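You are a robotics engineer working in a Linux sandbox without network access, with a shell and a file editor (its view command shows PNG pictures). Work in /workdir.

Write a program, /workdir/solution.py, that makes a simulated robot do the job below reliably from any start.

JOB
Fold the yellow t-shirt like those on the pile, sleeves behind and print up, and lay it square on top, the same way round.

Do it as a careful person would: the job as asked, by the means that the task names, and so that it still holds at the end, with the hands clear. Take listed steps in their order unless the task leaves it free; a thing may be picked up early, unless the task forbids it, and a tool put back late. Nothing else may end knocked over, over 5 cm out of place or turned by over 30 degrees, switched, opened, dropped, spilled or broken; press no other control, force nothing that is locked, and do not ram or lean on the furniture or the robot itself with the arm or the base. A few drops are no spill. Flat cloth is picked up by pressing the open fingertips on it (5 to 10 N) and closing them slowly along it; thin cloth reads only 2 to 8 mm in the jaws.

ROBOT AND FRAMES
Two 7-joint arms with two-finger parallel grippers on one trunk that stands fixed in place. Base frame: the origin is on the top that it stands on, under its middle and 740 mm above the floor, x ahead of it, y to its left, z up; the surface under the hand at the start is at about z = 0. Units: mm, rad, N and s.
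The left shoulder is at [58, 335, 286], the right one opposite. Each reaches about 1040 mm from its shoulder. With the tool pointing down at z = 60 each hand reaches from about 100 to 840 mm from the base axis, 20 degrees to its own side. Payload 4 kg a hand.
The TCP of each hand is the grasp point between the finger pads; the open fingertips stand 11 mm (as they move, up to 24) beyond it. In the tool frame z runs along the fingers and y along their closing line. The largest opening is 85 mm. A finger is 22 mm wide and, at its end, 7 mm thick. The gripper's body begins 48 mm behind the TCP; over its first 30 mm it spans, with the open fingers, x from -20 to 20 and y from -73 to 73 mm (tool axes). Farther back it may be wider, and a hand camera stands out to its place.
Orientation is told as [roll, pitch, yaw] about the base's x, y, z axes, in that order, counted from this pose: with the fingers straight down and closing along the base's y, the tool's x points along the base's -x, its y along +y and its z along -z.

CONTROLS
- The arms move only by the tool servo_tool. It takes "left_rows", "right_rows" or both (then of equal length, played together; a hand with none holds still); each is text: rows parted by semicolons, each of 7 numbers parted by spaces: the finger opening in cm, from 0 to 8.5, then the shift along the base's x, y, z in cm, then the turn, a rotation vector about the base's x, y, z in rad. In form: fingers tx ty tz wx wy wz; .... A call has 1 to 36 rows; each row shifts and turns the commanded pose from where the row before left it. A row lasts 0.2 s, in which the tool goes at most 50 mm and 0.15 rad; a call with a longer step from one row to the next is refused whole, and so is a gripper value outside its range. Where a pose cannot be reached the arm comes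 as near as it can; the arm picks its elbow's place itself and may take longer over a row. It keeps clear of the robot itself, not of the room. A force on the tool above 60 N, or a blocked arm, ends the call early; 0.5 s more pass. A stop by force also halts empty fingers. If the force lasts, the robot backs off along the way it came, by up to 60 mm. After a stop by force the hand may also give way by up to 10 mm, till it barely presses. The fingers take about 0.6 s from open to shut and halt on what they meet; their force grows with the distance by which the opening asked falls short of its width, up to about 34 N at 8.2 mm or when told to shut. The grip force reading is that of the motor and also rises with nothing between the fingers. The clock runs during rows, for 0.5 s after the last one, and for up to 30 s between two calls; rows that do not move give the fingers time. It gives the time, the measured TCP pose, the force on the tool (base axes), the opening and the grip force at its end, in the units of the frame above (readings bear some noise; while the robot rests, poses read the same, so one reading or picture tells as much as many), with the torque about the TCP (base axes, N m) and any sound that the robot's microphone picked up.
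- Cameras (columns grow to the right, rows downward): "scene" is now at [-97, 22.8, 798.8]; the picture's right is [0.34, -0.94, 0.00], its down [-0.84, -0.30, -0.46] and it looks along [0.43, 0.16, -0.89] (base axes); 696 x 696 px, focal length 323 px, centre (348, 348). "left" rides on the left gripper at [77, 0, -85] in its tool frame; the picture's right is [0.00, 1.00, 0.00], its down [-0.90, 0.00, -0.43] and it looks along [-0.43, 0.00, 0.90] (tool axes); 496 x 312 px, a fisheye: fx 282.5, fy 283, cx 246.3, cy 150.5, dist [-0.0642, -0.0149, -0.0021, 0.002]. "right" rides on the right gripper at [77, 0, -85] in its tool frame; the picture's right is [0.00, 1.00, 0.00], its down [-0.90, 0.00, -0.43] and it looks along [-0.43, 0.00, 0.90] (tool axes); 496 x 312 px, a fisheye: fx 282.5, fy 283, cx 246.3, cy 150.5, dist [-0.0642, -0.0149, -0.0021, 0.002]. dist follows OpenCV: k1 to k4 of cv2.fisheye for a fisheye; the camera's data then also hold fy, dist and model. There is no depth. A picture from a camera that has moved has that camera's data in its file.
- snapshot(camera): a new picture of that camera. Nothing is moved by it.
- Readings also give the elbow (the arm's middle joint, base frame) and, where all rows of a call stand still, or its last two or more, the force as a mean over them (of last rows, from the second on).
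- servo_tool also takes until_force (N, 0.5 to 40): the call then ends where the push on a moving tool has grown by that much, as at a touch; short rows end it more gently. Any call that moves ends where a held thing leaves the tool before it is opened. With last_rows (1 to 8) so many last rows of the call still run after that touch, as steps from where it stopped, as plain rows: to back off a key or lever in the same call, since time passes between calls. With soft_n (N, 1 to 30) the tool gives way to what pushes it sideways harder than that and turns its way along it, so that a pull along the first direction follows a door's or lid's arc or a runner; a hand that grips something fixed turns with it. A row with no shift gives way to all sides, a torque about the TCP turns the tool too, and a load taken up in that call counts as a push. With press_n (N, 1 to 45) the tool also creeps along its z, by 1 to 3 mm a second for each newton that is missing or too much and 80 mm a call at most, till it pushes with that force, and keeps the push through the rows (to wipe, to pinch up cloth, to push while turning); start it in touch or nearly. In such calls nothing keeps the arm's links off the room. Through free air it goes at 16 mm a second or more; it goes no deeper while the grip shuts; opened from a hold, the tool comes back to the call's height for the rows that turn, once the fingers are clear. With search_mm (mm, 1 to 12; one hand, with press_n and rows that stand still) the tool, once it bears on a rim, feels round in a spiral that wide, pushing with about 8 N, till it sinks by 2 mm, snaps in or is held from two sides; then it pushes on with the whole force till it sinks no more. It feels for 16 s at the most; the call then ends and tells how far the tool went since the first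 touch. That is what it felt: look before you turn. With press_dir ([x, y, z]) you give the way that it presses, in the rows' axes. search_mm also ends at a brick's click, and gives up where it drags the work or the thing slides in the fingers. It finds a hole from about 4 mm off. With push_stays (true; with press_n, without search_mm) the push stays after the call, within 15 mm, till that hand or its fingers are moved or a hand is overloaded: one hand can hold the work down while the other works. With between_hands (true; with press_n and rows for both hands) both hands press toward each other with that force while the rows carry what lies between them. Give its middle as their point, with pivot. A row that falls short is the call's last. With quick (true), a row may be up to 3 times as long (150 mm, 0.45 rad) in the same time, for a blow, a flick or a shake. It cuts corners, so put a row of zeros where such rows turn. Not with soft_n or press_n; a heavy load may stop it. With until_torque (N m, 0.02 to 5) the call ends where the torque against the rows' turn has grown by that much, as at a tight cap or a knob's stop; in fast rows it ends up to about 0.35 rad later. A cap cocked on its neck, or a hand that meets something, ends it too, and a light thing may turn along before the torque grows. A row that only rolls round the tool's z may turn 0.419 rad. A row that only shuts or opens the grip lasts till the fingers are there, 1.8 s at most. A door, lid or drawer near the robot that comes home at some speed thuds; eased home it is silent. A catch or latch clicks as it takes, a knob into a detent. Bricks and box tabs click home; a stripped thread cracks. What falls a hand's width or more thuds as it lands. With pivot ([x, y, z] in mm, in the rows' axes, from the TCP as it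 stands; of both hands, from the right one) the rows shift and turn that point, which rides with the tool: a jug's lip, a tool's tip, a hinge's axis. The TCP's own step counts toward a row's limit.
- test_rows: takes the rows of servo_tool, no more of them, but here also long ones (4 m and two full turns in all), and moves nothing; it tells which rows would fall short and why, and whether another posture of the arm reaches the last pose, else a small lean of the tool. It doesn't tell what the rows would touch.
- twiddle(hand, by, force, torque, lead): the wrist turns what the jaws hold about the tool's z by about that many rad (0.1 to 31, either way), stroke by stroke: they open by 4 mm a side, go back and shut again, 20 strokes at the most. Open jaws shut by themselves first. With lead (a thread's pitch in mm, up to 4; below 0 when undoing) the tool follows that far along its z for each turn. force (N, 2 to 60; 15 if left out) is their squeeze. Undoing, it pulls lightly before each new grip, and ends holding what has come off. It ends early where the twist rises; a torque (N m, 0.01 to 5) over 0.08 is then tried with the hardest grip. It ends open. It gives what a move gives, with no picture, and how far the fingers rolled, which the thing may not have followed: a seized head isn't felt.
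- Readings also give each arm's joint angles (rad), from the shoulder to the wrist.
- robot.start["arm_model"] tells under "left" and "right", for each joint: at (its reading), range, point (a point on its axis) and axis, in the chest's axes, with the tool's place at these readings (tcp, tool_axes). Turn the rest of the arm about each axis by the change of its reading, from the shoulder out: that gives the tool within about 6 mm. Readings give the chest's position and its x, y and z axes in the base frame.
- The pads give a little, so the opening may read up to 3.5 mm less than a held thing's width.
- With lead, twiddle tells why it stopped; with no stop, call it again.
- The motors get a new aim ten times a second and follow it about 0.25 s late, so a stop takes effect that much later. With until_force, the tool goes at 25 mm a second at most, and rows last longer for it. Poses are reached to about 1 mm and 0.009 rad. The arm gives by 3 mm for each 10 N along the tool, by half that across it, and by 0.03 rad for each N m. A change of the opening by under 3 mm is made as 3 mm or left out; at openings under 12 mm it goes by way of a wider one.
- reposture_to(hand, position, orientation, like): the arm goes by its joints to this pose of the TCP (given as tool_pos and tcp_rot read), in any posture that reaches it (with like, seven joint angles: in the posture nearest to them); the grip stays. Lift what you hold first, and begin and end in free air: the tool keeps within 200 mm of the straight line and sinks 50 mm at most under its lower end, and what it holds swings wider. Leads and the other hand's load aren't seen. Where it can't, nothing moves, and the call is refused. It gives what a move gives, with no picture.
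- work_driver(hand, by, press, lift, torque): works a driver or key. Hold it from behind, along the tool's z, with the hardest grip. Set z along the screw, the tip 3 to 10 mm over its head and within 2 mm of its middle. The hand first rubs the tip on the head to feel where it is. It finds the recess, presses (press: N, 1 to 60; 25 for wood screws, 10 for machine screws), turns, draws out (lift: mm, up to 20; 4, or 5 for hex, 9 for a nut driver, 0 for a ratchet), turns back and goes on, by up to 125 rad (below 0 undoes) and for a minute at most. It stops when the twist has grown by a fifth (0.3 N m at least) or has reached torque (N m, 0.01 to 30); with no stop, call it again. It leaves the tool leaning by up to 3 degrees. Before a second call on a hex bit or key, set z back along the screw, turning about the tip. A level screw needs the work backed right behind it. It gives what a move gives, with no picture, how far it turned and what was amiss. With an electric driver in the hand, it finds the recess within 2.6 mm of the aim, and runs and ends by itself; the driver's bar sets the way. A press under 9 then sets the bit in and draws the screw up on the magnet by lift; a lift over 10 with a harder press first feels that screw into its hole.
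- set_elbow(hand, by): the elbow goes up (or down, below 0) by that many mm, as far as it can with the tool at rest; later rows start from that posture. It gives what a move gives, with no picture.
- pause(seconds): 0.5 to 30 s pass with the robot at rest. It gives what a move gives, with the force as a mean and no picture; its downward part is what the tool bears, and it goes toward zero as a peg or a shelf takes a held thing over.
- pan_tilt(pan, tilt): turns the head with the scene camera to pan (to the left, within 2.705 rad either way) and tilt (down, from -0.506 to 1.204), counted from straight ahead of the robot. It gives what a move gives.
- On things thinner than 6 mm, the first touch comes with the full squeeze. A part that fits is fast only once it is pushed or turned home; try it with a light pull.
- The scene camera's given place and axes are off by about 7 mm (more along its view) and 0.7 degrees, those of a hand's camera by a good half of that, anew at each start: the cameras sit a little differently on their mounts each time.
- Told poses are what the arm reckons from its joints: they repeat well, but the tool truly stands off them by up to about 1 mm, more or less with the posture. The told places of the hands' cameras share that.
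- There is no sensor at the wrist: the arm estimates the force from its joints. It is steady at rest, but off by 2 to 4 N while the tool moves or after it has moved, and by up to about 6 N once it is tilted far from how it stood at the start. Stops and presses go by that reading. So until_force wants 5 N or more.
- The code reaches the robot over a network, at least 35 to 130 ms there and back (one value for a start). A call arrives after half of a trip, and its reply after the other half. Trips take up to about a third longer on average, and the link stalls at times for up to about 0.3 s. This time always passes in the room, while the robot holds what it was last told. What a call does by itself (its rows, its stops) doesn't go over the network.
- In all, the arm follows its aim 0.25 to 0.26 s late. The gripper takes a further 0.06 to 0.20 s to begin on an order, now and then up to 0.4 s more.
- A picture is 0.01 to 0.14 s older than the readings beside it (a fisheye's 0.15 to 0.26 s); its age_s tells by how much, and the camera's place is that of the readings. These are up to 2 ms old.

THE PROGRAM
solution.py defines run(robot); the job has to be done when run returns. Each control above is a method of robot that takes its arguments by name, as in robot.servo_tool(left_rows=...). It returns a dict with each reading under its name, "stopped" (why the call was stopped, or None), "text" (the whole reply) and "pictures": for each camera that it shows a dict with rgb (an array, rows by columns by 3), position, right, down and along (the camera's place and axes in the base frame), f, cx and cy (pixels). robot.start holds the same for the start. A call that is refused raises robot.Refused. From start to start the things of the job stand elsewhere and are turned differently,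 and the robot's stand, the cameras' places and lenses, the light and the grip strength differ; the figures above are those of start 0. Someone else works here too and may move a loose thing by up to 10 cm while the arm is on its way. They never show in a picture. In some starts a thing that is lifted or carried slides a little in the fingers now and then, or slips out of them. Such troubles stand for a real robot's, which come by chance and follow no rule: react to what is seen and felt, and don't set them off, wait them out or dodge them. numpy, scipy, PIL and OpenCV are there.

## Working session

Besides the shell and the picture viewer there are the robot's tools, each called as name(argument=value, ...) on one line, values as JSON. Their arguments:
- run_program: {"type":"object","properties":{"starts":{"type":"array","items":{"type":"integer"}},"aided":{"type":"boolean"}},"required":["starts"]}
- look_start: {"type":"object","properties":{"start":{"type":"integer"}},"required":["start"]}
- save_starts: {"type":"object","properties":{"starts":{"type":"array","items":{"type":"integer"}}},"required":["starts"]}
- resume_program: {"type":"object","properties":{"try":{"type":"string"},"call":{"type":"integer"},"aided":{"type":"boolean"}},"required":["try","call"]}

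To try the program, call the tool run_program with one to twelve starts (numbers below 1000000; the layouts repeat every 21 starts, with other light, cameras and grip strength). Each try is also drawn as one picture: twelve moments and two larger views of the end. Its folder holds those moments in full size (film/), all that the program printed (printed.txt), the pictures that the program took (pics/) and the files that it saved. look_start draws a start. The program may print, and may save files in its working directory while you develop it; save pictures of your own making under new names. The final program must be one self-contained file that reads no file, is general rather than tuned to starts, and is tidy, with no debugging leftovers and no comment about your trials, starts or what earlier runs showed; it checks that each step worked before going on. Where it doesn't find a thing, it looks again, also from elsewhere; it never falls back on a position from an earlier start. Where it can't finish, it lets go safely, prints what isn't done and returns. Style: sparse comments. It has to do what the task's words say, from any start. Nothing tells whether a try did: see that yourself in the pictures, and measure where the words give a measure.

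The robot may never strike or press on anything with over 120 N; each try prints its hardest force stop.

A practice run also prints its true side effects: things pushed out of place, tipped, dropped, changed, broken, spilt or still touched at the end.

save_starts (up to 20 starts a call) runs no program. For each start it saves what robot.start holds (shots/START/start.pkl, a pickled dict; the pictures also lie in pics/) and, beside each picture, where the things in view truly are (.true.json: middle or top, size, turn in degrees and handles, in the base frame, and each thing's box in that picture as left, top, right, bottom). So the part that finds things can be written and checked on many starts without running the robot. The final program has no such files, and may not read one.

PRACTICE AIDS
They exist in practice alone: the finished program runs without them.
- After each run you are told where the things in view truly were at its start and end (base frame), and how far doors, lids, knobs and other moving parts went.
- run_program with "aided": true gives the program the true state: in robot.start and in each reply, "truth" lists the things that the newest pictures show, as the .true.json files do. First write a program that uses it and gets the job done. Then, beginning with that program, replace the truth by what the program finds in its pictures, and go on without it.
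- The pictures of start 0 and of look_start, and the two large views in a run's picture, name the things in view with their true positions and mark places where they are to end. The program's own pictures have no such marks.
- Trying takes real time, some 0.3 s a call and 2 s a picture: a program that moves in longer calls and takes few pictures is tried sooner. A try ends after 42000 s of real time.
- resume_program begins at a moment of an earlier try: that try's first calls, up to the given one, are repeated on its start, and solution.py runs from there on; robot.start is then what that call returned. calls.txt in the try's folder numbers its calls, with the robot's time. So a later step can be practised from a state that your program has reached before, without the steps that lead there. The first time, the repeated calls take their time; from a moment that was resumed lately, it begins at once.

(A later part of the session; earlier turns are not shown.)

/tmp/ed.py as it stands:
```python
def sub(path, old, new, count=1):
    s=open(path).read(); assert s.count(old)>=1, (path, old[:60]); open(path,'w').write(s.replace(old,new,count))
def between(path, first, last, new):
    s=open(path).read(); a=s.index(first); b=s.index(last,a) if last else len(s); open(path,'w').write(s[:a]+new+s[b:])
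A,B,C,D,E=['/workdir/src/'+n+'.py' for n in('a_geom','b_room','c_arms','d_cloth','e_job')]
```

View /workdir/v/a.png

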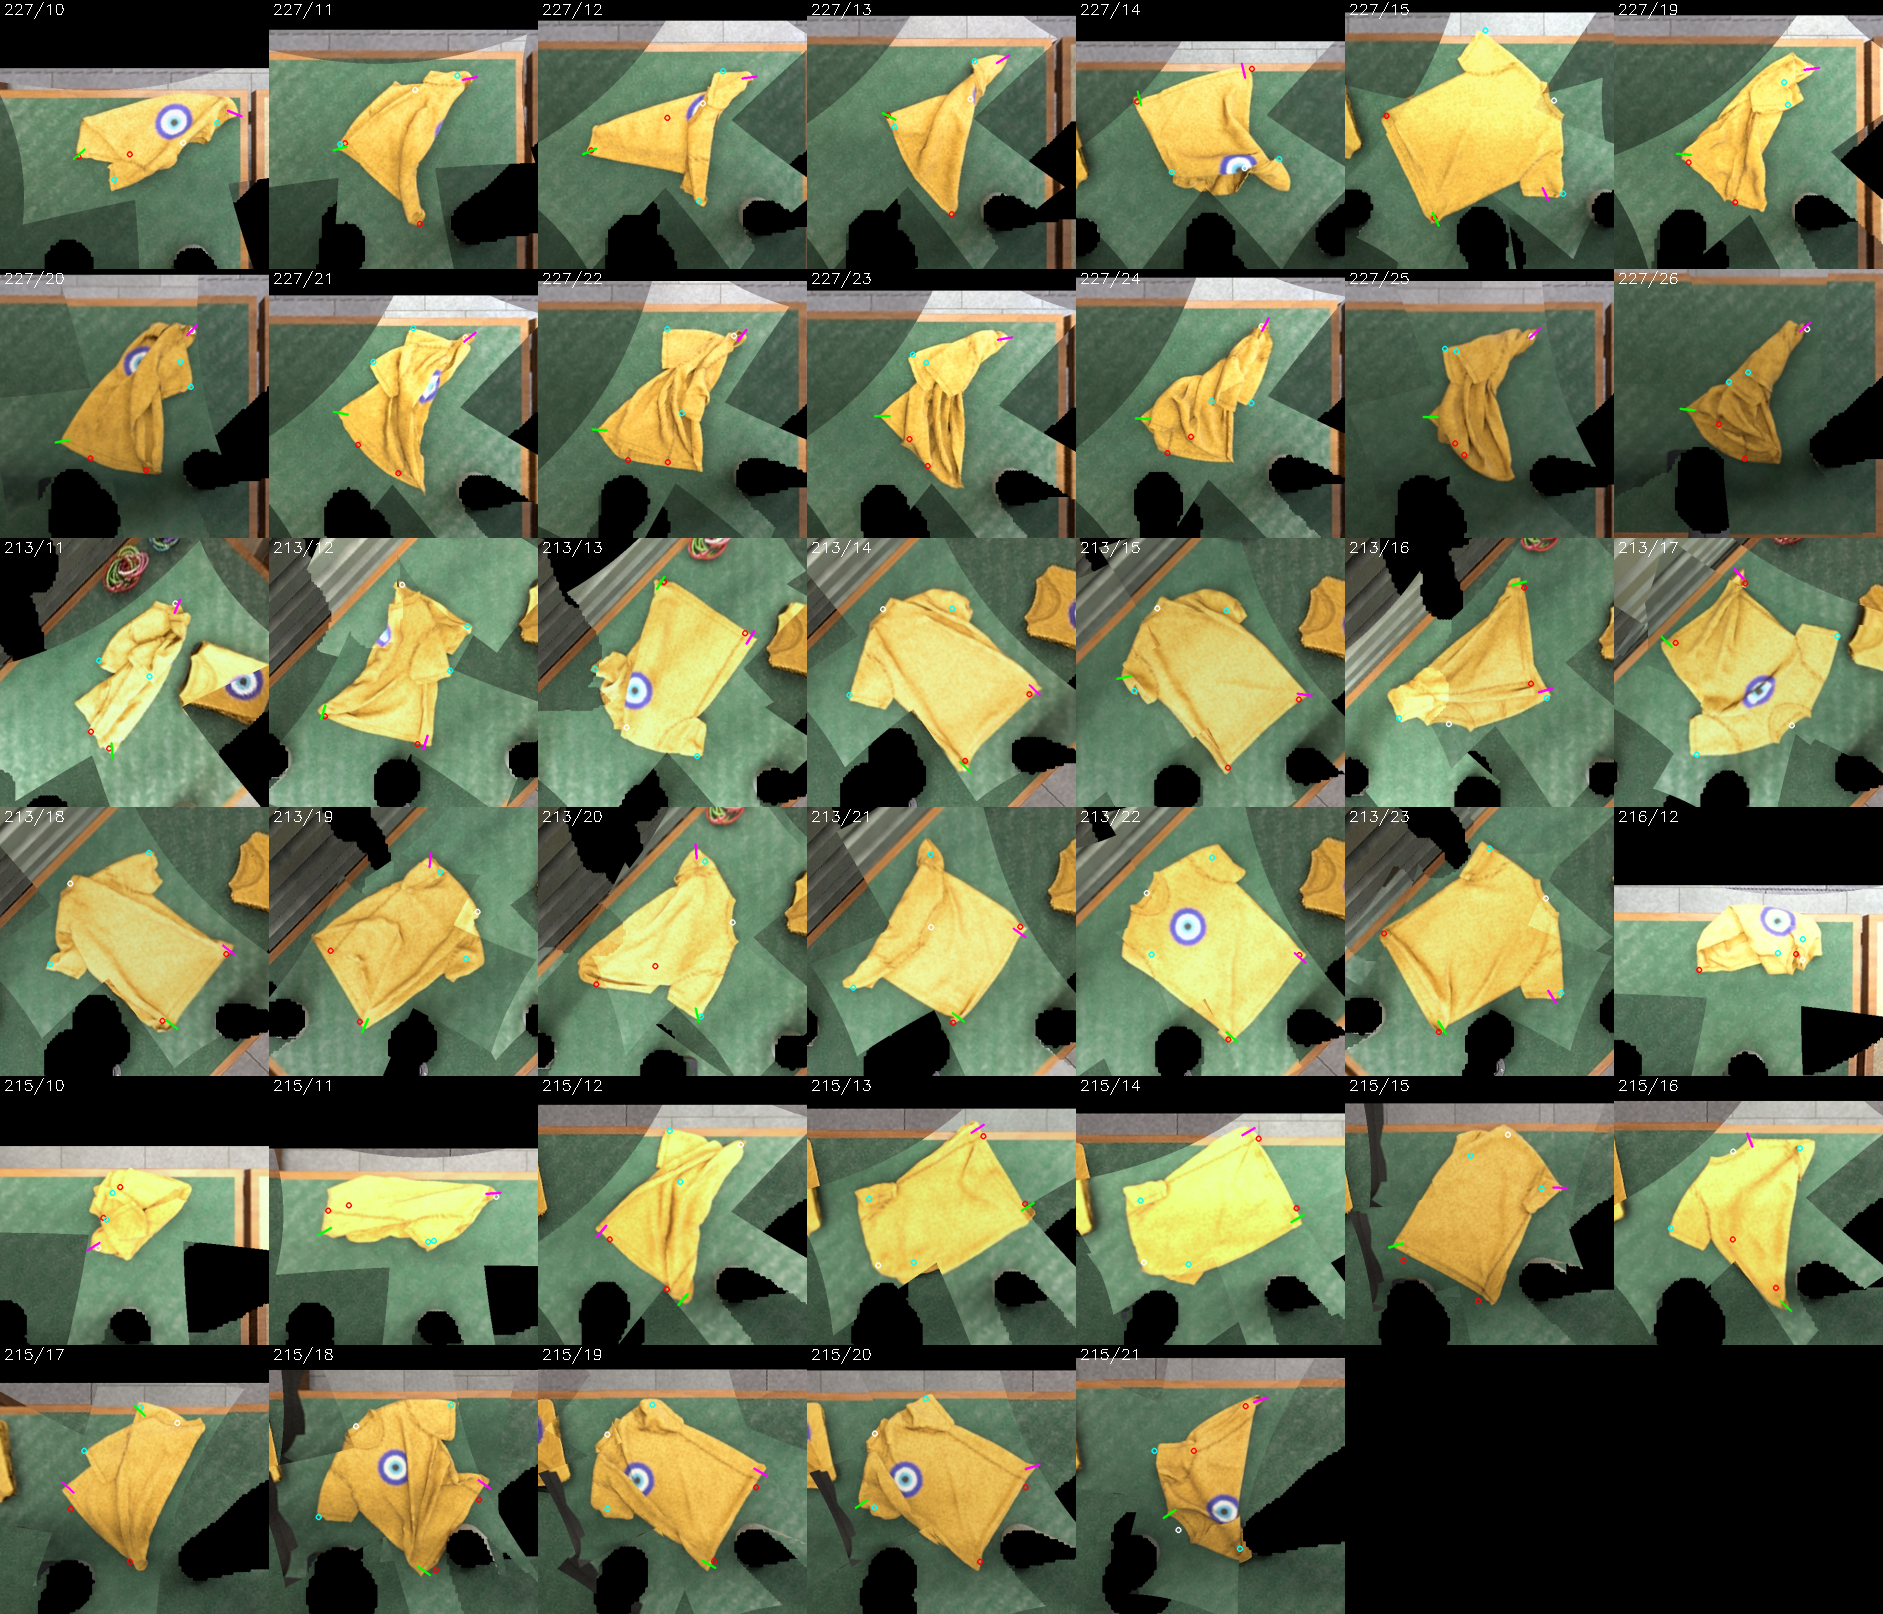

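```bash
cd /workdir && ls && wc -l src/*.py && cat build.sh && ls /tmp/src_023 /tmp/ed.py; cat src/a_geom.py
```

```text
__pycache__
build.sh
dev
pics
runs
sheet.py
shots
solution.py
src
start0
tv.py
v
  361 src/a_geom.py
  139 src/b_room.py
  470 src/c_arms.py
  206 src/d_cloth.py
  450 src/e_job.py
 1626 total
#!/bin/bash
# build.sh [final] : concatenates src/*.py (+ dev/spy.py and optional extra files) into solution.py
cd /workdir
if [ "$1" = final ]; then cat src/*.py > solution.py; else cat src/*.py dev/spy.py "$@" > solution.py; fi
python3 -m py_compile solution.py && wc -l solution.py
/tmp/ed.py

/tmp/src_023:
a_geom.py
b_room.py
c_arms.py
d_cloth.py
e_job.py
"""Spread the crumpled t-shirt face down, fold it like those on the pile and lay it on top.

Lengths are in mm, in the base frame. A hand's pose is the array
[x, y, z of the fingertips, heading of the hand's camera side, lean x, lean y, opening],
where the lean is the way the fingers point, times their angle from straight down.
"""
import collections
import contextlib
import itertools

import cv2
import numpy as np
from scipy import ndimage, optimize
from scipy.spatial.transform import Rotation

HANDS = ("left", "right")
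OTHER = {"left": "right", "right": "left"}
SENSE = {"left": -1, "right": 1}
SHOULDER = {"left": np.array([60.0, 330.0, 286.0]), "right": np.array([60.0, -330.0, 286.0])}
UPPER_ARM, FOREARM, HAND, TIP = 421.0, 314.0, 334.0, 24.0
UP = np.array([0.0, 0.0, 1.0])

# The garment, as (u, v): across from its middle and up from its hem.
HALF_WIDTH, LENGTH = 158.0, 436.0
HALF_OUTLINE = np.array([(0, 0), (158, 0), (163, 259), (201, 255), (238, 332), (128, 400),
                         (63, 427), (50, 435), (25, 427), (0, 425)], float)
OUTLINE = np.vstack([HALF_OUTLINE, HALF_OUTLINE[-2:0:-1] * (-1, 1)])
PRINT_RADIUS = 48.0
# A folded one, as (u, v) from the middle of its print.
PACK_HALF_WIDTH, PACK_FOLD, PACK_TOP, PACK_HEIGHT = 92.0, -74.0, 146.0, 21.0
PACK_OUTLINE = np.array([(0, -73), (72, -72), (82, -60), (88, 108), (62, 127), (49, 141), (25, 132), (0, 130)], float)


class Setback(Exception):
    """A step did not work, but the job can be taken up again."""


class Stuck(Exception):
    """The job cannot be finished."""


# ---------------------------------------------------------------- geometry

def norm(v):
    return np.sqrt(dot(v, v))


def unit(v):
    return np.asarray(v) / (norm(v)[..., None] + 1e-9)


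def dot(a, b):
    return np.einsum("...i,...i", a, b)


def heading(v):
    return np.arctan2(v[..., 1], v[..., 0])


def way(angle):
    return np.stack([np.cos(angle), np.sin(angle)], -1)


def perp(v):
    return np.stack([-v[..., 1], v[..., 0]], -1)


def wrap(angle, period=2 * np.pi):
    return (angle + period / 2) % period - period / 2


def over(excess, scale):
    """Cost of going over a limit."""
    return (np.maximum(excess, 0) / scale) ** 2


def lifted(xy, z):
    xy = np.asarray(xy, float)
    return np.concatenate([xy, np.full(xy.shape[:-1] + (1,), float(z))], -1)


def grid(*axes):
    return np.stack(np.meshgrid(*axes, indexing="ij"), -1).reshape(-1, len(axes))


def along_line(points, step):
    """Evenly spaced points on a polyline."""
    points = np.asarray(points, float)
    run = np.r_[0, np.cumsum(norm(np.diff(points, axis=0)))]
    at = np.arange(0, run[-1], step)
    return np.stack([np.interp(at, run, column) for column in points.T], -1)


def gap_to_segment(p, a, b):
    share = np.clip(dot(p - a, b - a) / (dot(b - a, b - a) + 1e-9), 0, 1)
    return norm(p - a - (b - a) * share[..., None])


class Frame:
    """A place and direction on the table, or an array of them; v runs toward the collar."""

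    def __init__(self, origin, angle):
        self.origin, self.angle = np.asarray(origin, float), angle
        self.v = way(angle)
        self.u = perp(self.v)

    def __call__(self, u, v):
        return self.origin + self.u * u + self.v * v

    def __getitem__(self, index):
        return Frame(self.origin[index], self.angle[index])

    def world(self, uv):
        uv = np.asarray(uv, float)
        return self(uv[..., :1], uv[..., 1:])

    def local(self, xy):
        return np.stack([dot(xy - self.origin, self.u), dot(xy - self.origin, self.v)], -1)


# ---------------------------------------------------------------- arm model

BALL_RADII = np.array([16, 16, 28, 28, 26, 26, 42, 42, 42, 48, 44, 46, 68, 52, 52, 62, 50, 50], float)
CAMERA, PALM, WRIST, ELBOW, MOVING = slice(4, 6), 6, 9, 12, 14
JOINT_STEP = 0.19


def pose(xy, z, yaw, opening=0.0, lean=(0.0, 0.0)):
    return np.array([xy[0], xy[1], z, yaw, lean[0], lean[1], opening], float)


def azimuth(hand, xy):
    return heading(np.asarray(xy)[..., :2] - SHOULDER[hand][:2])


def tool_axes(p):
    angle = norm(p[..., 4:6])[..., None]
    toward, side = unit(p[..., 4:6]), way(p[..., 3])
    part = dot(side, toward)[..., None]
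    x = np.concatenate([side + toward * part * (np.cos(angle) - 1), part * np.sin(angle)], -1)
    z = np.concatenate([toward * np.sin(angle), -np.cos(angle)], -1)
    return x, np.cross(z, x), z


def arm_balls(hand, p, sway=0.0):
    """Centres of the balls that stand for the arm, from the fingers down; the elbow sways from its highest place."""
    x, y, z = tool_axes(p)
    tip, shoulder = p[..., :3], SHOULDER[hand]
    wrist = tip - HAND * z
    span, out = norm(wrist - shoulder)[..., None], unit(wrist - shoulder)
    foot = (span ** 2 + UPPER_ARM ** 2 - FOREARM ** 2) / (2 * span)
    rise = np.sqrt(np.maximum(UPPER_ARM ** 2 - foot ** 2, 0))
    elbow = shoulder + out * foot + unit(UP - out * out[..., 2:]) * rise + sway
    pads, jaw = tip - 28 * z, (p[..., 6:7] / 2 + 3) * y
    knuckle, camera = tip - 95 * z, tip - 122 * z + 80 * x
    balls = [pads + jaw, pads - jaw, knuckle + 42 * y, knuckle - 42 * y, camera + 26 * y, camera - 26 * y,
             tip - 150 * z, tip - 210 * z, tip - 275 * z,
             wrist, (2 * wrist + elbow) / 3, (wrist + 2 * elbow) / 3,
             elbow, (2 * elbow + shoulder) / 3, (elbow + 2 * shoulder) / 3,
             shoulder, shoulder - 100 * UP, shoulder - 200 * UP]
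    return np.stack(np.broadcast_arrays(*balls), -2)


def joint_cost(hand, p, balls):
    """How near a pose takes the joints to their ends."""
    wrist = balls[..., WRIST, :]
    span = wrist - SHOULDER[hand]
    bend = np.arccos(np.clip(dot(unit(wrist - balls[..., ELBOW, :]), unit(p[..., :3] - wrist)), -1, 1))
    return (over(norm(span) - 700, 9) + over(275 - norm(span), 8) + over(160 - norm(span[..., :2]), 12)
            + over(bend - 1.88, 0.04) + over(np.abs(p[..., 3] - heading(span)) - 2.55, 0.15))


def clearance(balls, others, radii=BALL_RADII, count=MOVING):
    """The least gap between the first so many balls of an arm and other balls."""
    own = np.ascontiguousarray(np.moveaxis(balls[..., :count, :], (-1, -2), (0, 1)), np.float32)
    gaps = np.inf
    for centre, radius in zip(np.moveaxis(np.float32(others), (-2, -1), (0, 1)), np.float32(radii)):
        gaps = np.minimum(gaps, np.sqrt(sum((a - b) ** 2 for a, b in zip(own, centre))) - radius)
    return (gaps.T - BALL_RADII[:count]).T.min(0)


def clash_cost(*args):
    return over(20 - clearance(*args), 9)


class Chain:
    """An arm's joints. The robot turns them as little as it can, so their course can be foreseen."""

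    def __init__(self, model, chest):
        self.at, self.limits = np.array(model["at"]), np.array(model["range"])
        self.points = np.array([*model["point"], model["tcp"]]) + chest
        self.axes, self.tool = unit(model["axis"]), np.array(model["tool_axes"])

    def place(self, joints):
        """A point on each joint and the TCP, the joints' axes, and the tool's axes."""
        turns = Rotation.from_rotvec(self.axes * (joints - self.at)[:, None]).as_matrix()
        turns = np.array(list(itertools.accumulate(turns, np.matmul)))
        links = (turns @ np.diff(self.points, axis=0)[..., None])[..., 0]
        return np.cumsum([self.points[0], *links], 0), (turns @ self.axes[..., None])[..., 0], self.tool @ turns[-1].T

    def course(self, joints, path):
        """At each node the elbow's place, the strain on the joints, and the rows they need to get there."""
        elbows, strain, rows = [], [], []
        for a, b in zip([path[0], *path], path):
            count = 1 + int(max(norm(b[:3] - a[:3]) / 35, norm(b[3:6] - a[3:6]) / 0.2))
            poses, fastest = np.vstack([np.linspace(a, b, count + 1)[1:], b]), 0
            for p, goal in zip(poses, np.stack(tool_axes(poses), 1)):
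                points, axes, tool = self.place(joints)
                miss = np.r_[(p[:3] - TIP * goal[2] - points[-1]) / 1000, np.cross(tool, goal).sum(0) / 2]
                effect = np.c_[np.cross(axes, points[-1] - points[:-1]) / 1000, axes]
                step = effect @ np.linalg.solve(effect.T @ effect + 1e-4 * np.eye(6), miss)
                joints, fastest = joints + step, max(fastest, np.abs(step).max())
            elbows.append(points[3])
            strain.append(over(np.abs(joints - self.limits.mean(1)) - np.ptp(self.limits, axis=1) / 2 + 0.1, 0.03).sum())
            rows.append(min(fastest, 0.5) * count / JOINT_STEP)
        return np.array(elbows), np.array(strain), np.array(rows)


# ---------------------------------------------------------------- pictures

FELT = np.array([-0.27, 0.23])


def project(camera, points):
    """Pixel columns and rows of points; the camera's place and axes may be arrays."""
    ray = points - np.asarray(camera["position"], float)
    x, y, z = (dot(ray, np.asarray(camera[axis], float)) for axis in ("right", "down", "along"))
    off = np.hypot(x, y) + 1e-9
    angle = np.minimum(np.arctan2(off, z), 1.4)
    if camera.get("model") == "fisheye":
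        radius = angle * (1 + sum(k * angle ** (2 * i + 2) for i, k in enumerate(camera["dist"])))
    else:
        radius = np.tan(angle)
    return (camera["cx"] + camera["f"] * radius * x / off,
            camera["cy"] + camera.get("fy", camera["f"]) * radius * y / off)


def in_sight(camera, column, row):
    """Inside the picture, and in a hand's picture not behind its open fingers."""
    rows, columns = camera["rgb"].shape[:2]
    inside = (column > 2) & (column < columns - 3) & (row > 2) & (row < rows - 3)
    if camera.get("model") == "fisheye":
        aside = np.abs(column - camera["cx"])
        inside &= (aside < 205) & ((row < camera["cy"] + 30) | (aside < 76))
    return inside


def unhidden(camera, points):
    """Which points are not behind the robot, given as rows of x, y, z, radius."""
    eye, robot = np.asarray(camera["position"], float), camera["robot"]
    reach = norm(robot[:, :3] - eye)
    cone = np.sqrt(1 - np.minimum((robot[:, 3] + 8) / reach, 0.9) ** 2)
    rays = points - eye
    return ~((unit(rays) @ unit(robot[:, :3] - eye).T > cone) & (norm(rays)[..., None] > reach - 50)).any(-1)


def sharpness(camera, points):
    """How well a camera shows points of the table: 1 straight below it from 400 mm."""
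    ray = np.asarray(camera["position"], float) - points
    return 400 * ray[..., 2] ** 2 / norm(ray) ** 3


def chroma(rgb):
    logs = np.log(rgb.astype(np.float32) + 4)
    return logs[..., 0] - logs[..., 1], logs[..., 1] - logs[..., 2]


def balanced(rgb):
    """The picture with its colour cast taken out, going by the felt."""
    red, green = chroma(rgb[::4, ::4])
    felt = (red < -0.12) & (green > 0) & (rgb[::4, ::4, 1] > 50)
    if felt.mean() < 0.03:
        return rgb
    gains = np.exp([FELT[0] - np.median(red[felt]), 0, np.median(green[felt]) - FELT[1]])
    return (rgb * gains / gains.max()).astype(np.uint8)


def disc(radius):
    return cv2.getStructuringElement(cv2.MORPH_ELLIPSE, (2 * int(radius) + 1,) * 2)


def pieces(mask, least):
    """The connected parts of a mask that have at least so many pixels, largest first."""
    _, labels, stats, _ = cv2.connectedComponentsWithStats(mask.astype(np.uint8))
    areas = stats[1:, cv2.CC_STAT_AREA]
    return [labels == i + 1 for i in np.argsort(-areas) if areas[i] >= least]


class TopView:
    """A level plane as seen from straight above, pieced together from pictures."""

    def __init__(self, low, high, z, step):
        self.low, self.z, self.step = np.asarray(low, float), z, step
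        xy = np.meshgrid(np.arange(low[0], high[0], step), np.arange(low[1], high[1], step))
        self.xy = np.stack(xy, -1).astype(np.float32)
        self.rgb = np.zeros(self.xy.shape[:2] + (3,), np.uint8)
        self.quality = np.zeros(self.xy.shape[:2], np.float32)
        self.bare = np.zeros(self.xy.shape[:2], bool)

    def add(self, camera, weight=1.0):
        points = lifted(self.xy, self.z)
        column, row = (a.astype(np.float32) for a in project(camera, points))
        skip = max(int(8 / self.step), 1)
        clear = cv2.resize(unhidden(camera, points[::skip, ::skip]).astype(np.uint8), self.quality.shape[::-1])
        quality = weight * sharpness(camera, points) * in_sight(camera, column, row) * clear
        better = quality > self.quality * 1.5
        rgb = cv2.remap(camera["rgb"], column, row, cv2.INTER_CUBIC)
        self.rgb[better], self.quality[better] = rgb[better], quality[better]
        self.bare |= (quality > 0.2) & (chroma(cv2.blur(rgb, (3, 3)))[0] < FELT[0] / 2)
        return better

    def pixel(self, xy):
        return (np.asarray(xy, float) - self.low) / self.step

    def read(self, image, xy):
        where = self.pixel(xy)
        return ndimage.map_coordinates(image, [where[..., 1], where[..., 0]], np.float32, order=1, mode="nearest")

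    def polygon(self, xy):
        mask = np.zeros(self.quality.shape, np.uint8)
        return cv2.fillPoly(mask, [np.round(self.pixel(xy)).astype(np.int32)], 1) > 0

    def grown(self, mask, by):
        return self.distance(mask) <= by

    def distance(self, mask):
        """Signed distance from a mask, below zero inside it."""
        inside = mask.astype(np.uint8)
        pixels = cv2.distanceTransform(1 - inside, cv2.DIST_L2, 5) - cv2.distanceTransform(inside, cv2.DIST_L2, 5)
        return self.step * np.clip(pixels, -1e4, 1e4)

    def colours(self):
        return chroma(cv2.GaussianBlur(self.rgb, (0, 0), max(0.6, 1.2 / self.step)))

    def yellow(self):
        red, green = self.colours()
        plain = (red > -0.07) & (green > 0.39) & (green - 1.3 * red > 0.28) & (self.rgb[..., 0] > 45)
        glaring = (self.rgb[..., :2].min(-1) > 212) & (green > 0.2) & (green - 2 * red > 0.2)
        return plain | glaring

    def blue(self):
        red, green = self.colours()
        return (green < -0.25) & (np.abs(red - 0.05) < 0.4) & (self.rgb[..., 2] > 60)

    def hull(self, points):
        return self.polygon(cv2.convexHull(np.float32(points))[:, 0])

    def garments(self):
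        """Yellow cloth together with its prints."""
        cloth = self.yellow()
        near = self.grown(cloth, 9)
        for ring in pieces(self.blue(), 120 / self.step ** 2):
            if near[ring].mean() > 0.15:
                cloth |= self.grown(self.hull(self.xy[ring]), 2)
        return cv2.morphologyEx(cloth.astype(np.uint8), cv2.MORPH_CLOSE, disc(2.6 / self.step)) > 0

    def footprint(self, place):
        """The garments at this place, less their flanks, which some picture shows to be felt."""
        solid = cv2.morphologyEx((self.garments() & ~self.bare).astype(np.uint8), cv2.MORPH_OPEN, disc(3 / self.step))
        near = norm(self.xy - place) < 80
        return ndimage.binary_fill_holes(sum((part for part in pieces(solid, 500) if part[near].any()), near))
```

```bash
cd /workdir && cat src/c_arms.py
```

```text
# ---------------------------------------------------------------- moving the arms

# A path is an array of poses with two more columns: how firmly the jaws are to stay level, and the stage.
FIRM, STAGE = 7, 8
APPROACH, DOWN, PINCH, CARRY, RELEASE, RETURN = range(6)
LEANS = grid(np.arange(-1.25, 1.3, 0.125), np.arange(-1.25, 1.3, 0.125))
LEANS = LEANS[norm(LEANS) < 1.26]
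LEAN_STEPS = np.float32(norm(LEANS[:, None] - LEANS) ** 2)
NIP_OPENING = 38.0
UNSAFE = 1e5


def node(p, stage, firm=0.0):
    return np.r_[p[:7], firm, stage]


def halved(run):
    """A run of things with the middles between them put in."""
    twice = np.repeat(run, 2, axis=0)
    return (twice[1:] + twice[:-1]) / 2


def refined(paths):
    """The paths of the hands with nodes put in between, the same number for each."""
    counts = np.max([np.ceil(norm(np.diff(p[:, :3], axis=0)) / 94) for p in paths.values()], 0)
    stages = next(iter(paths.values()))[1:, STAGE]
    free = (stages == APPROACH) | (stages == RETURN)
    counts = np.maximum(counts, np.where(free, 4, 1)).astype(int)
    result = {}
    for hand, path in paths.items():
        nodes, base = [path[:1]], SHOULDER[hand][:2]
        for a, b, count, skirt in zip(path, path[1:], counts, free):
            leg = np.linspace(a, b, count + 1)[1:]
            leg[:, STAGE] = b[STAGE]
            leg[:-1, FIRM] = min(a[FIRM], b[FIRM])
            if skirt:
                least = min(270, norm(a[:2] - base), norm(b[:2] - base))
                out = leg[:, :2] - base
                leg[:, :2] = base + unit(out) * np.maximum(norm(out), least)[:, None]
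            nodes.append(leg)
        result[hand] = np.vstack(nodes)
    return result


class Track:
    """One hand's path, with what each lean of the tool would cost at each node."""

    def __init__(self, room, hand, path, extra=0.0, sway=np.zeros((1, 3))):
        self.room, self.hand, self.path, self.extra = room, hand, path, extra
        self.poses = np.repeat(path[:, None, :7], len(LEANS), 1).astype(np.float32)
        # In a pinch both fingertips have to bear, so the tool leans only about the jaws' closing line.
        closing = perp(way(path[:, None, 3])) * np.isin(path[:, STAGE], (DOWN, PINCH))[:, None, None]
        tipped = dot(LEANS - path[:, None, 4:6], closing)
        self.poses[..., 4:6] = LEANS - closing * tipped[..., None]
        self.balls = arm_balls(hand, self.poses, sway[:, None]).astype(np.float32)
        self.cost = self.node_costs(self.poses, self.balls) + over(np.abs(tipped) - 0.09, 0.05)
        for end in (0, -1):
            self.cost[end] = np.where(np.arange(len(LEANS)) == norm(LEANS - path[end, 4:6]).argmin(), 0, 1e4)
        self.bound = self.rating(self.cost.min(1))

    def node_costs(self, poses, balls):
        off = poses[..., 4:6] - self.path[:, None, 4:6]
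        tipped = dot(off, perp(way(self.path[:, None, 3])))
        leaning = 1.5 * norm(off) ** 2 + self.path[:, FIRM, None] * (tipped ** 2 + 0.3 * norm(off) ** 2)
        return self.room.pose_cost(self.hand, poses, balls) + leaning

    def rating(self, costs):
        return self.extra + costs.max() + 0.1 * costs.sum()

    def solve(self, others=None):
        """The cheapest smooth run of leans clear of the other arm's balls, as (path, balls, cost)."""
        cost = self.cost
        if others is not None:
            clash = clash_cost(self.balls, others[:, None].astype(np.float32))
            cost = cost + np.vstack([0 * clash[:1], clash[1:]])
        steps = norm(np.diff(self.path[:, :3], axis=0))
        total, came_from = cost[0], []
        for step, here in zip(steps, cost[1:]):
            through = np.float32(total - total.min()) + LEAN_STEPS * np.float32(900 / (step + 4))
            came_from.append(through.argmin(1))
            total = through[np.arange(len(LEANS)), came_from[-1]] + here
        picks = [total.argmin()]
        for back in came_from[::-1]:
            picks.append(back[picks[-1]])
        index = np.arange(len(cost)), np.array(picks[::-1])
        path = self.path.copy()
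        path[1:-1, 4:6] = self.poses[index][1:-1, 4:6]
        x, y, _ = tool_axes(path)
        path[1:-1, 2] += (10 * np.abs(x[:, 2]) + (path[:, 6] / 2 + 4) * np.abs(y[:, 2]))[1:-1]
        return path, self.balls[index], self.rating(cost[index])

    def judge(self, path, balls, others, strain):
        """The cost of a solved path with the arm as it will really stand."""
        costs = self.node_costs(path[:, None], balls[:, None])[:, 0] + clash_cost(balls, others) + strain
        intrusion = self.room.intrusion(balls)
        gaps = clearance(halved(balls), halved(np.broadcast_to(others, balls.shape)))
        unsafe = intrusion[1:].max() > max(10, intrusion[0]) or gaps[1:].min() < min(-8, gaps[0] - 3)
        return self.rating(costs[1:]) + UNSAFE * unsafe


class Arms:
    def __init__(self, robot):
        self.robot, self.reading = robot, robot.start
        self.opening = {hand: min(self.reading[hand + "_width"], 85.0) for hand in HANDS}
        self.room = self.home = None
        self.mount, self.chains = {}, {}
        for hand in HANDS:
            self.chains[hand] = Chain(robot.start["arm_model"][hand], robot.start["chest position"])
            camera, p = robot.start["pictures"][hand], self.pose(hand)
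            axes = np.array(tool_axes(p))
            self.mount[hand] = dict(camera, position=axes @ (camera["position"] - p[:3]),
                                    **{name: axes @ camera[name] for name in ("right", "down", "along")})

    def pose(self, hand):
        turn = Rotation.from_euler("xyz", self.reading[hand + "_tcp_rot"])
        z = turn.apply(-UP)
        lean = unit(z[:2]) * np.arccos(np.clip(-z[2], -1, 1))
        tip = np.array(self.reading[hand + "_tool_pos"]) + TIP * z
        yaw = heading((Rotation.from_rotvec([-lean[1], lean[0], 0]) * turn).apply([-1, 0, 0]))
        wound = azimuth(hand, tip) + self.joints(hand)[6] * SENSE[hand]
        return pose(tip, tip[2], wound + wrap(yaw - wound), self.opening[hand], lean)

    def joints(self, hand):
        return np.array(self.reading[hand + "_joint angles"], float)

    def balls(self, hand):
        p = self.pose(hand)
        return arm_balls(hand, p, self.reading[hand + "_elbow"] - arm_balls(hand, p)[ELBOW])

    def holds(self, hand, least=0.8):
        return self.opening[hand] < 20 and self.reading[hand + "_width"] > least

    def touching(self):
        pushed = any(norm(np.array(self.reading[hand + "_wrist_force"])) > 18 for hand in HANDS)
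        return "a hand touches something" if pushed else None

    def picture(self, name, reply=None):
        """A camera's picture, with the parts of the robot that may hide things in it."""
        camera = (reply or self.robot.snapshot(camera=name))["pictures"][name]
        parts = [MAST]
        for hand in HANDS:
            chain = np.vstack([np.c_[self.balls(hand), BALL_RADII], (*SHOULDER[hand][:2], 20, 45)])
            if hand != name:
                p = self.pose(hand)
                _, y, z = tool_axes(p)
                parts.append([(*(p[:3] - back * z + side * y), 24) for back in (25, 60) for side in (-48, 48)])
            parts.append(along_line(chain[ELBOW if hand == name else 0:], 35))
        return dict(camera, rgb=balanced(camera["rgb"]), robot=np.vstack(parts))

    def rows(self, paths, step, turn, paced=True):
        """Rows of servo_tool that lead from the present poses through the paths, at a pace the joints can keep."""
        def between(poses):
            x, y, z = tool_axes(poses)
            turns = Rotation.from_matrix(np.stack([x, y, z], -1))
            return np.c_[poses[1:, 6] / 10, np.diff(poses[:, :3] - TIP * z, axis=0) / 10,
                         (turns[1:] * turns[:-1].inv()).as_rotvec()]

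        paths = {hand: np.vstack([self.pose(hand), path[:, :7]]) for hand, path in paths.items()}
        needs = [self.chains[hand].course(self.joints(hand), path)[2][1:] if paced else np.abs(np.diff(path[:, 3])) / 2
                 for hand, path in paths.items()]
        rows = {hand: [] for hand in paths}
        for i, count in enumerate(1 + np.max(needs, 0).astype(int)):
            while True:
                legs = {hand: between(np.linspace(path[i], path[i + 1], count + 1)) for hand, path in paths.items()}
                if all(norm(leg[:, 1:4]).max() * 10 <= step and norm(leg[:, 4:]).max() <= turn
                       for leg in legs.values()):
                    break
                count += 1
            for hand, leg in legs.items():
                leg[:, 0] = paths[hand][i + 1, 6] / 10
                rows[hand].extend(leg)
        return rows

    @staticmethod
    def as_text(rows):
        return {hand + "_rows": "; ".join(" ".join(f"{v:.4f}" for v in row) for row in hand_rows)
                for hand, hand_rows in rows.items()}

    def play(self, rows, **options):
        """Returns why the arms stopped early, or None."""
        for first in range(0, len(next(iter(rows.values()))), 36):
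            part = {hand: hand_rows[first:first + 36] for hand, hand_rows in rows.items()}
            self.reading = self.robot.servo_tool(**self.as_text(part), **options)
            if self.reading["stopped"]:
                for hand in rows:
                    if f"{hand} hand" in self.reading["stopped"] and "something outside" in self.reading["stopped"]:
                        self.room.widen_margin(self.balls(hand))
                return self.reading["stopped"]
            self.opening.update({hand: hand_rows[-1][0] * 10 for hand, hand_rows in part.items()})
        return None

    def follow(self, paths, quick=False, slack=10.0, pace=1.0):
        """Moves through the paths; returns why the hands did not arrive, or None."""
        for _ in range(2):
            stopped = (self.play(self.rows(paths, 125, 0.42), quick=True) if quick
                       else self.play(self.rows(paths, 48 * pace, 0.145 * pace)))
            if stopped:
                return stopped
            if all(norm(self.pose(hand)[:3] - path[-1, :3]) < slack for hand, path in paths.items()):
                return None
            paths, quick = self.still_ahead(paths), False
        return "a hand fell short"

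    def still_ahead(self, paths):
        gaps = sum(norm(path[:, :3] - self.pose(hand)[:3]) for hand, path in paths.items())
        first = min(gaps.argmin() + 1, len(gaps) - 1)
        return {hand: path[first:] for hand, path in paths.items()}

    def in_reach(self, paths):
        paths = {hand: path[path[:, STAGE] < RETURN][1:] for hand, path in paths.items()}
        count = len(next(iter(paths.values())))
        keep = np.unique(np.linspace(0, count - 1, min(count, 33)).round().astype(int))
        rows = self.rows({hand: path[keep] for hand, path in paths.items()}, 1000, 3, False)
        try:
            return "fall short" not in self.robot.test_rows(**self.as_text(rows))["text"]
        except self.robot.Refused:
            return True

    def fitted(self, tracks):
        """The leans of the tracks fitted to each other, as (cost, paths)."""
        if len(tracks) == 1:
            (hand, track), = tracks.items()
            path, _, cost = track.solve(self.balls(OTHER[hand])[None])
            return cost, {hand: path}
        balls = {hand: track.solve()[1] for hand, track in tracks.items()}
        # The first pass yields only half of the way, so that both hands share the dodging.
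        balls["left"] = (balls["left"] + tracks["left"].solve(balls["right"])[1]) / 2
        paths, costs = {}, {}
        for hand in ("right", "left", "right"):
            paths[hand], balls[hand], costs[hand] = tracks[hand].solve(balls[OTHER[hand]])
        return sum(costs.values()), paths

    def joined(self, tracks, bearable):
        """The best paths for the tracks, as (cost, paths), allowing for how the elbows will sway on them."""
        plans = []
        for _ in range(3):
            hoped, paths = self.fitted(tracks)
            balls, sway, strain = {hand: self.balls(hand) for hand in HANDS}, {}, {}
            for hand, path in paths.items():
                elbows, strain[hand], _ = self.chains[hand].course(self.joints(hand), path)
                sway[hand] = elbows - arm_balls(hand, path)[:, ELBOW]
                balls[hand] = arm_balls(hand, path, sway[hand])
            cost = sum(tracks[hand].judge(path, balls[hand], balls[OTHER[hand]], strain[hand])
                       for hand, path in paths.items())
            plans.append((cost, paths))
            if cost < hoped + 4 or hoped > bearable + 10:
                break
            tracks = {hand: Track(self.room, hand, track.path, track.extra, sway[hand]) for hand, track in tracks.items()}
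        return min(plans, key=lambda plan: plan[0])

    def move(self, goals, bearable=UNSAFE):
        """A move through free air; returns why the hands did not arrive, or None."""
        paths = refined({hand: np.array([node(self.pose(hand), APPROACH), node(goal, APPROACH)])
                         for hand, goal in goals.items()})
        cost, paths = self.joined({hand: Track(self.room, hand, path) for hand, path in paths.items()}, bearable)
        if cost >= bearable:
            return "the way is not clear"
        return self.follow({hand: path[1:] for hand, path in paths.items()}, quick=True)

    def straighten(self, hand):
        """Brings a swayed elbow back over the line from the shoulder to the wrist."""
        p, joints = self.pose(hand), self.joints(hand)
        balls = arm_balls(hand, p)
        if abs(joints[2]) < 0.3 or self.room.intrusion(balls) > 0:
            return
        out = azimuth(hand, balls[WRIST])
        tilt = np.arcsin(dot(balls[ELBOW, :2] - SHOULDER[hand][:2], way(out)) / UPPER_ARM)
        like = [SENSE[hand] * out, tilt, 0, joints[3], 0, joints[5], SENSE[hand] * (p[3] - out)]
        with contextlib.suppress(self.robot.Refused):
            self.reading = self.robot.reposture_to(hand=hand, position=list(self.reading[hand + "_tool_pos"]),
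                                                   orientation=list(self.reading[hand + "_tcp_rot"]),
                                                   like=[float(angle) for angle in like])

    def settle_in(self, room):
        """Chooses for each hand a place to wait, as far out to its own side as the room allows."""
        self.room, self.home = room, {}
        for hand in HANDS:
            angles = np.arange(-1.4, 1.45, 0.1)
            poses = np.array([pose(SHOULDER[hand][:2] + 390 * way(a), 200, a, 85) for a in angles])
            balls = arm_balls(hand, poses)
            cost = room.pose_cost(hand, poses, balls) + over(room.intrusion(balls) + 40, 15)
            self.home[hand] = poses[np.argmin(cost + np.abs(angles + 0.7 * SENSE[hand]))]

    def go_home(self):
        low = {hand: self.pose(hand)[None] + np.eye(7)[2] * 90 for hand in HANDS if self.pose(hand)[2] < 80}
        if low:
            self.follow(low)
        for hands in (HANDS, HANDS[:1], HANDS[1:], HANDS[:1]):
            away = {hand: self.home[hand] for hand in hands if norm(self.pose(hand)[:4] - self.home[hand][:4]) > 12}
            if away:
                self.move(away)
            for hand in hands:
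                self.straighten(hand)

    def let_go(self):
        """Sets down what the hands hold, well within the table, and takes them clear."""
        holding = [hand for hand in HANDS if self.holds(hand)]
        if holding and self.pose(holding[0])[2] > 130:
            if len(holding) == 1:
                self.move({OTHER[holding[0]]: self.home[OTHER[holding[0]]]})
            middle, xy = np.mean([self.pose(hand)[:2] for hand in holding], 0), self.room.map.xy
            cost = self.room.heap_cost + (norm(xy - middle) / 200) ** 2
            shift = np.r_[xy.reshape(-1, 2)[cost.argmin()] - middle, np.zeros(5)]
            self.move({hand: self.pose(hand) + shift for hand in holding})
            self.move({hand: pose(self.pose(hand), 110, self.pose(hand)[3], 0, self.pose(hand)[4:6]) for hand in holding})
        closed = [hand for hand in HANDS if self.opening[hand] < 20]
        if closed:
            self.play({hand: [[5, 0, 0, 0, 0, 0, 0]] * 4 for hand in closed})
        self.go_home()


class Grip:
    """A pinch across the cloth's edge: one finger on the cloth, the other outside it and lower by the tilt.

    Strictness is the cost of a skew.
    """

    def __init__(self, edge, out, depth=28.0, z=0.0, strictness=2.0, tilt=0.0):
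        self.out, self.z, self.strictness, self.tilt = unit(out), z, strictness, tilt
        self.at = edge - self.out * depth


def errand_tracks(arms, errand):
    """For each hand of {hand: (grip, route)} the best ways to turn its jaws; a route's yaws count from the pinch."""
    paths = {}
    for hand, (grip, route) in errand.items():
        over_it = pose(grip.at + grip.out * NIP_OPENING / 2, grip.z + 90, 0, NIP_OPENING)
        on_it = pose(over_it, grip.z + 7, 0, NIP_OPENING)
        paths[hand] = np.array([node(arms.pose(hand), APPROACH), node(over_it, APPROACH, 5), node(on_it, DOWN, grip.strictness),
                                node(pose(grip.at, grip.z + 4, 0, 0), PINCH, grip.strictness), *route,
                                node(arms.home[hand], RETURN)])
    paths, tracks = refined(paths), {}
    for hand, path in paths.items():
        grip, stage = errand[hand][0], path[:, STAGE]
        reached, leaving = np.argmax(stage == DOWN) - 1, np.argmax(stage == RETURN) - 1
        tracks[hand] = []
        for skew, half_turns in itertools.product((0, -0.35, 0.35, -0.75, 0.75, -1.15, 1.15, -1.57, 1.57), range(-2, 3)):
            extra = grip.strictness * (abs(skew) + skew ** 2)
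            if len(tracks[hand]) == 4 and extra > tracks[hand][2].bound:
                break
            turned = path.copy()
            turned[reached:leaving + 1, 3] += heading(perp(grip.out)) + half_turns * np.pi + skew
            turned[:reached + 1, 3] = np.linspace(path[0, 3], turned[reached, 3], reached + 1)
            turned[leaving:, 3] = np.linspace(turned[leaving, 3], path[-1, 3], len(path) - leaving)
            wound = np.abs(turned[:, 3] - azimuth(hand, turned)).max()
            if wound < 3.0:
                out = way(heading(grip.out) + skew)
                turned[reached:reached + 2, :2] = grip.at + out * NIP_OPENING / 2
                turned[reached:reached + 3, 4:6] = -out * grip.tilt
                tracks[hand].append(Track(arms.room, hand, turned, extra + 0.05 * wound))
                tracks[hand] = sorted(tracks[hand], key=lambda track: track.bound)[:4]
    return tracks


Plan = collections.namedtuple("Plan", "cost paths errand")


def choose_plan(arms, errands, good=12.0, bearable=150.0):
    """The plan for the best of (cost, errand) that the robot says it can follow, or None."""
    plans = []
    for extra, errand in errands:
        tracks, best = errand_tracks(arms, errand), bearable
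        for picked in sorted(itertools.product(*tracks.values()), key=lambda p: sum(t.bound for t in p))[:8]:
            if sum(track.bound for track in picked) < best:
                plan = Plan(*arms.joined(dict(zip(tracks, picked)), best), errand)
                if plan.cost < good:
                    if arms.in_reach(plan.paths):
                        return plan
                elif plan.cost < bearable:
                    plans.append((extra + plan.cost, plan))
                    best = min(best, plan.cost + 5)
    return next((plan for _, plan in sorted(plans, key=lambda pair: pair[0])[:14] if arms.in_reach(plan.paths)), None)


def pinch(arms, open_at, shut_at):
    """Presses the open fingers down and shuts them, the inner one staying in place.

    A hand that gets too little tries again deeper in the cloth; returns each hand's shift.
    """
    inward = {hand: unit(shut_at[hand][:2] - open_at[hand][:2]) for hand in open_at}
    hands, shifts = list(open_at), {}
    for wider in (0, 10, 20):
        opening, again, rows = NIP_OPENING + wider, {}, {}
        for hand in hands:
            shifts[hand] = inward[hand] * 0.9 * wider
            deeper = open_at[hand][:7] + np.r_[inward[hand] * 0.4 * wider, np.zeros(5)]
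            again[hand] = np.array([arms.pose(hand) + np.eye(7)[2] * 8, deeper + np.eye(7)[2] * 25, deeper])
            again[hand][:, 6] = 25, opening, opening
            rows[hand] = [[opening / 10, 0, 0, 0, 0, 0, 0]] * 4
            rows[hand] += [[opening / 60 * left, *inward[hand] * opening / 120, 0, 0, 0, 0] for left in range(5, -1, -1)]
        if wider:
            arms.follow(again, slack=14)
        trouble = arms.play(rows, press_n=10, press_dir=[0, 0, -1])
        hands = [hand for hand in hands if not arms.holds(hand, 1.85)]
        if trouble or not hands:
            break
    if trouble or not all(arms.holds(hand) for hand in open_at):
        raise Setback(trouble or "the pinch came up empty")
    return shifts


def carry_out(arms, paths, pace):
    """Pinches the cloth, takes it along the paths and lets go of it."""
    def part(*stages):
        return {hand: path[1:][np.isin(path[1:, STAGE], stages)] for hand, path in paths.items()}

    trouble = arms.follow(part(APPROACH), quick=True) or arms.touching() or arms.follow(part(DOWN), slack=14)
    if trouble:
        raise Setback(trouble)
    shifts = pinch(arms, *({hand: path[-1] for hand, path in part(stage).items()} for stage in (DOWN, PINCH)))
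    carry, leave = part(CARRY), part(RELEASE)
    for hand, shift in shifts.items():
        back = unit(carry[hand][-1, :2] - leave[hand][-1, :2]) * norm(shift)
        carry[hand][:, :2] += np.linspace(shift, back, len(carry[hand]))
        leave[hand][:, :2] += back
    trouble = arms.follow(carry, pace=pace)
    if not trouble and not all(arms.holds(hand) for hand in paths):
        trouble = "the cloth slipped out"
    trouble = trouble or arms.follow(leave, slack=25)
    if trouble:
        raise Setback(trouble)
    arms.follow(part(RETURN), quick=True)
    arms.go_home()


# ---------------------------------------------------------------- routes

def release(xy, z, turn, out, lean=(0.0, 0.0), stroke=36.0):
    """Opens the jaws and strokes the pinched edge down flat on the way out."""
    return [node(pose(xy + out * 6, z + 2, turn, 24, lean), RELEASE, 3),
            node(pose(xy + out * 12, z + 3, turn, 24, lean), RELEASE, 3),
            node(pose(xy + out * stroke, z + 10, turn, 24, lean), RELEASE, 1),
            node(pose(xy + out * stroke, z + 90, turn, 24), RELEASE)]


def fold_route(grip, end, z):
    """Takes a pinched edge over in an arc."""
    middle, half = (grip.at + end) / 2, (grip.at - end) / 2
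    route = [node(pose(middle + half * np.cos(a), 4 + 0.8 * norm(half) * np.sin(a) + (z - 4) * a / np.pi, 0,
                       0, unit(half) * 0.25 * a / np.pi), CARRY, grip.strictness / 2)
             for a in np.linspace(0, np.pi, 7)[1:]]
    return route + release(end, z, 0, -unit(half), unit(half) * 0.25)


def haul_errand(grips, sides, lift_over, target, length, floors=(0.0, 0.0), drag=45.0, stroke=36.0, firm=0.0, turn=0.0):
    """Lifts the cloth till it hangs, and draws it out so that it trails from the target along its v.

    The floors are the heights at which its lower end and the hands come down.
    """
    start = np.mean([grip.at for grip in grips.values()], 0)
    if len(grips) == 2:
        bar = grips["left"].at - grips["right"].at
        turn = wrap(heading(target.u * sides["left"]) - np.pi / 2) - wrap(heading(bar) - np.pi / 2)
    base, floor = max(grip.z for grip in grips.values()), floors[1]
    top, touch = length + max(floor + 35, base + 20, 45), target(0, length + drag)
    steps = [(start + (lift_over - start) * 0.2, base + 0.3 * length, 0), (lift_over, top, 0)]
    count = 1 + int(abs(turn) / 0.45)
    steps += [(lift_over + (touch - lift_over) * k / count, top, turn * k / count) for k in range(1, count + 1)]
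    steps += [(touch - target.v * 12, floors[0] + length - 12, turn), (target(0, 40), floor + 32, turn),
              (target.origin, floor + 10, turn)]
    errand = {}
    for hand, grip in grips.items():
        arm = grip.at - start
        route = [node(pose(centre + norm(arm) * way(heading(arm) + angle), z, angle), CARRY, firm)
                 for centre, z, angle in steps]
        route[-1][FIRM] = max(firm, 3)
        errand[hand] = grip, route + release(route[-1][:2], floor + 8, turn, -target.v, stroke=stroke)
    return errand
```

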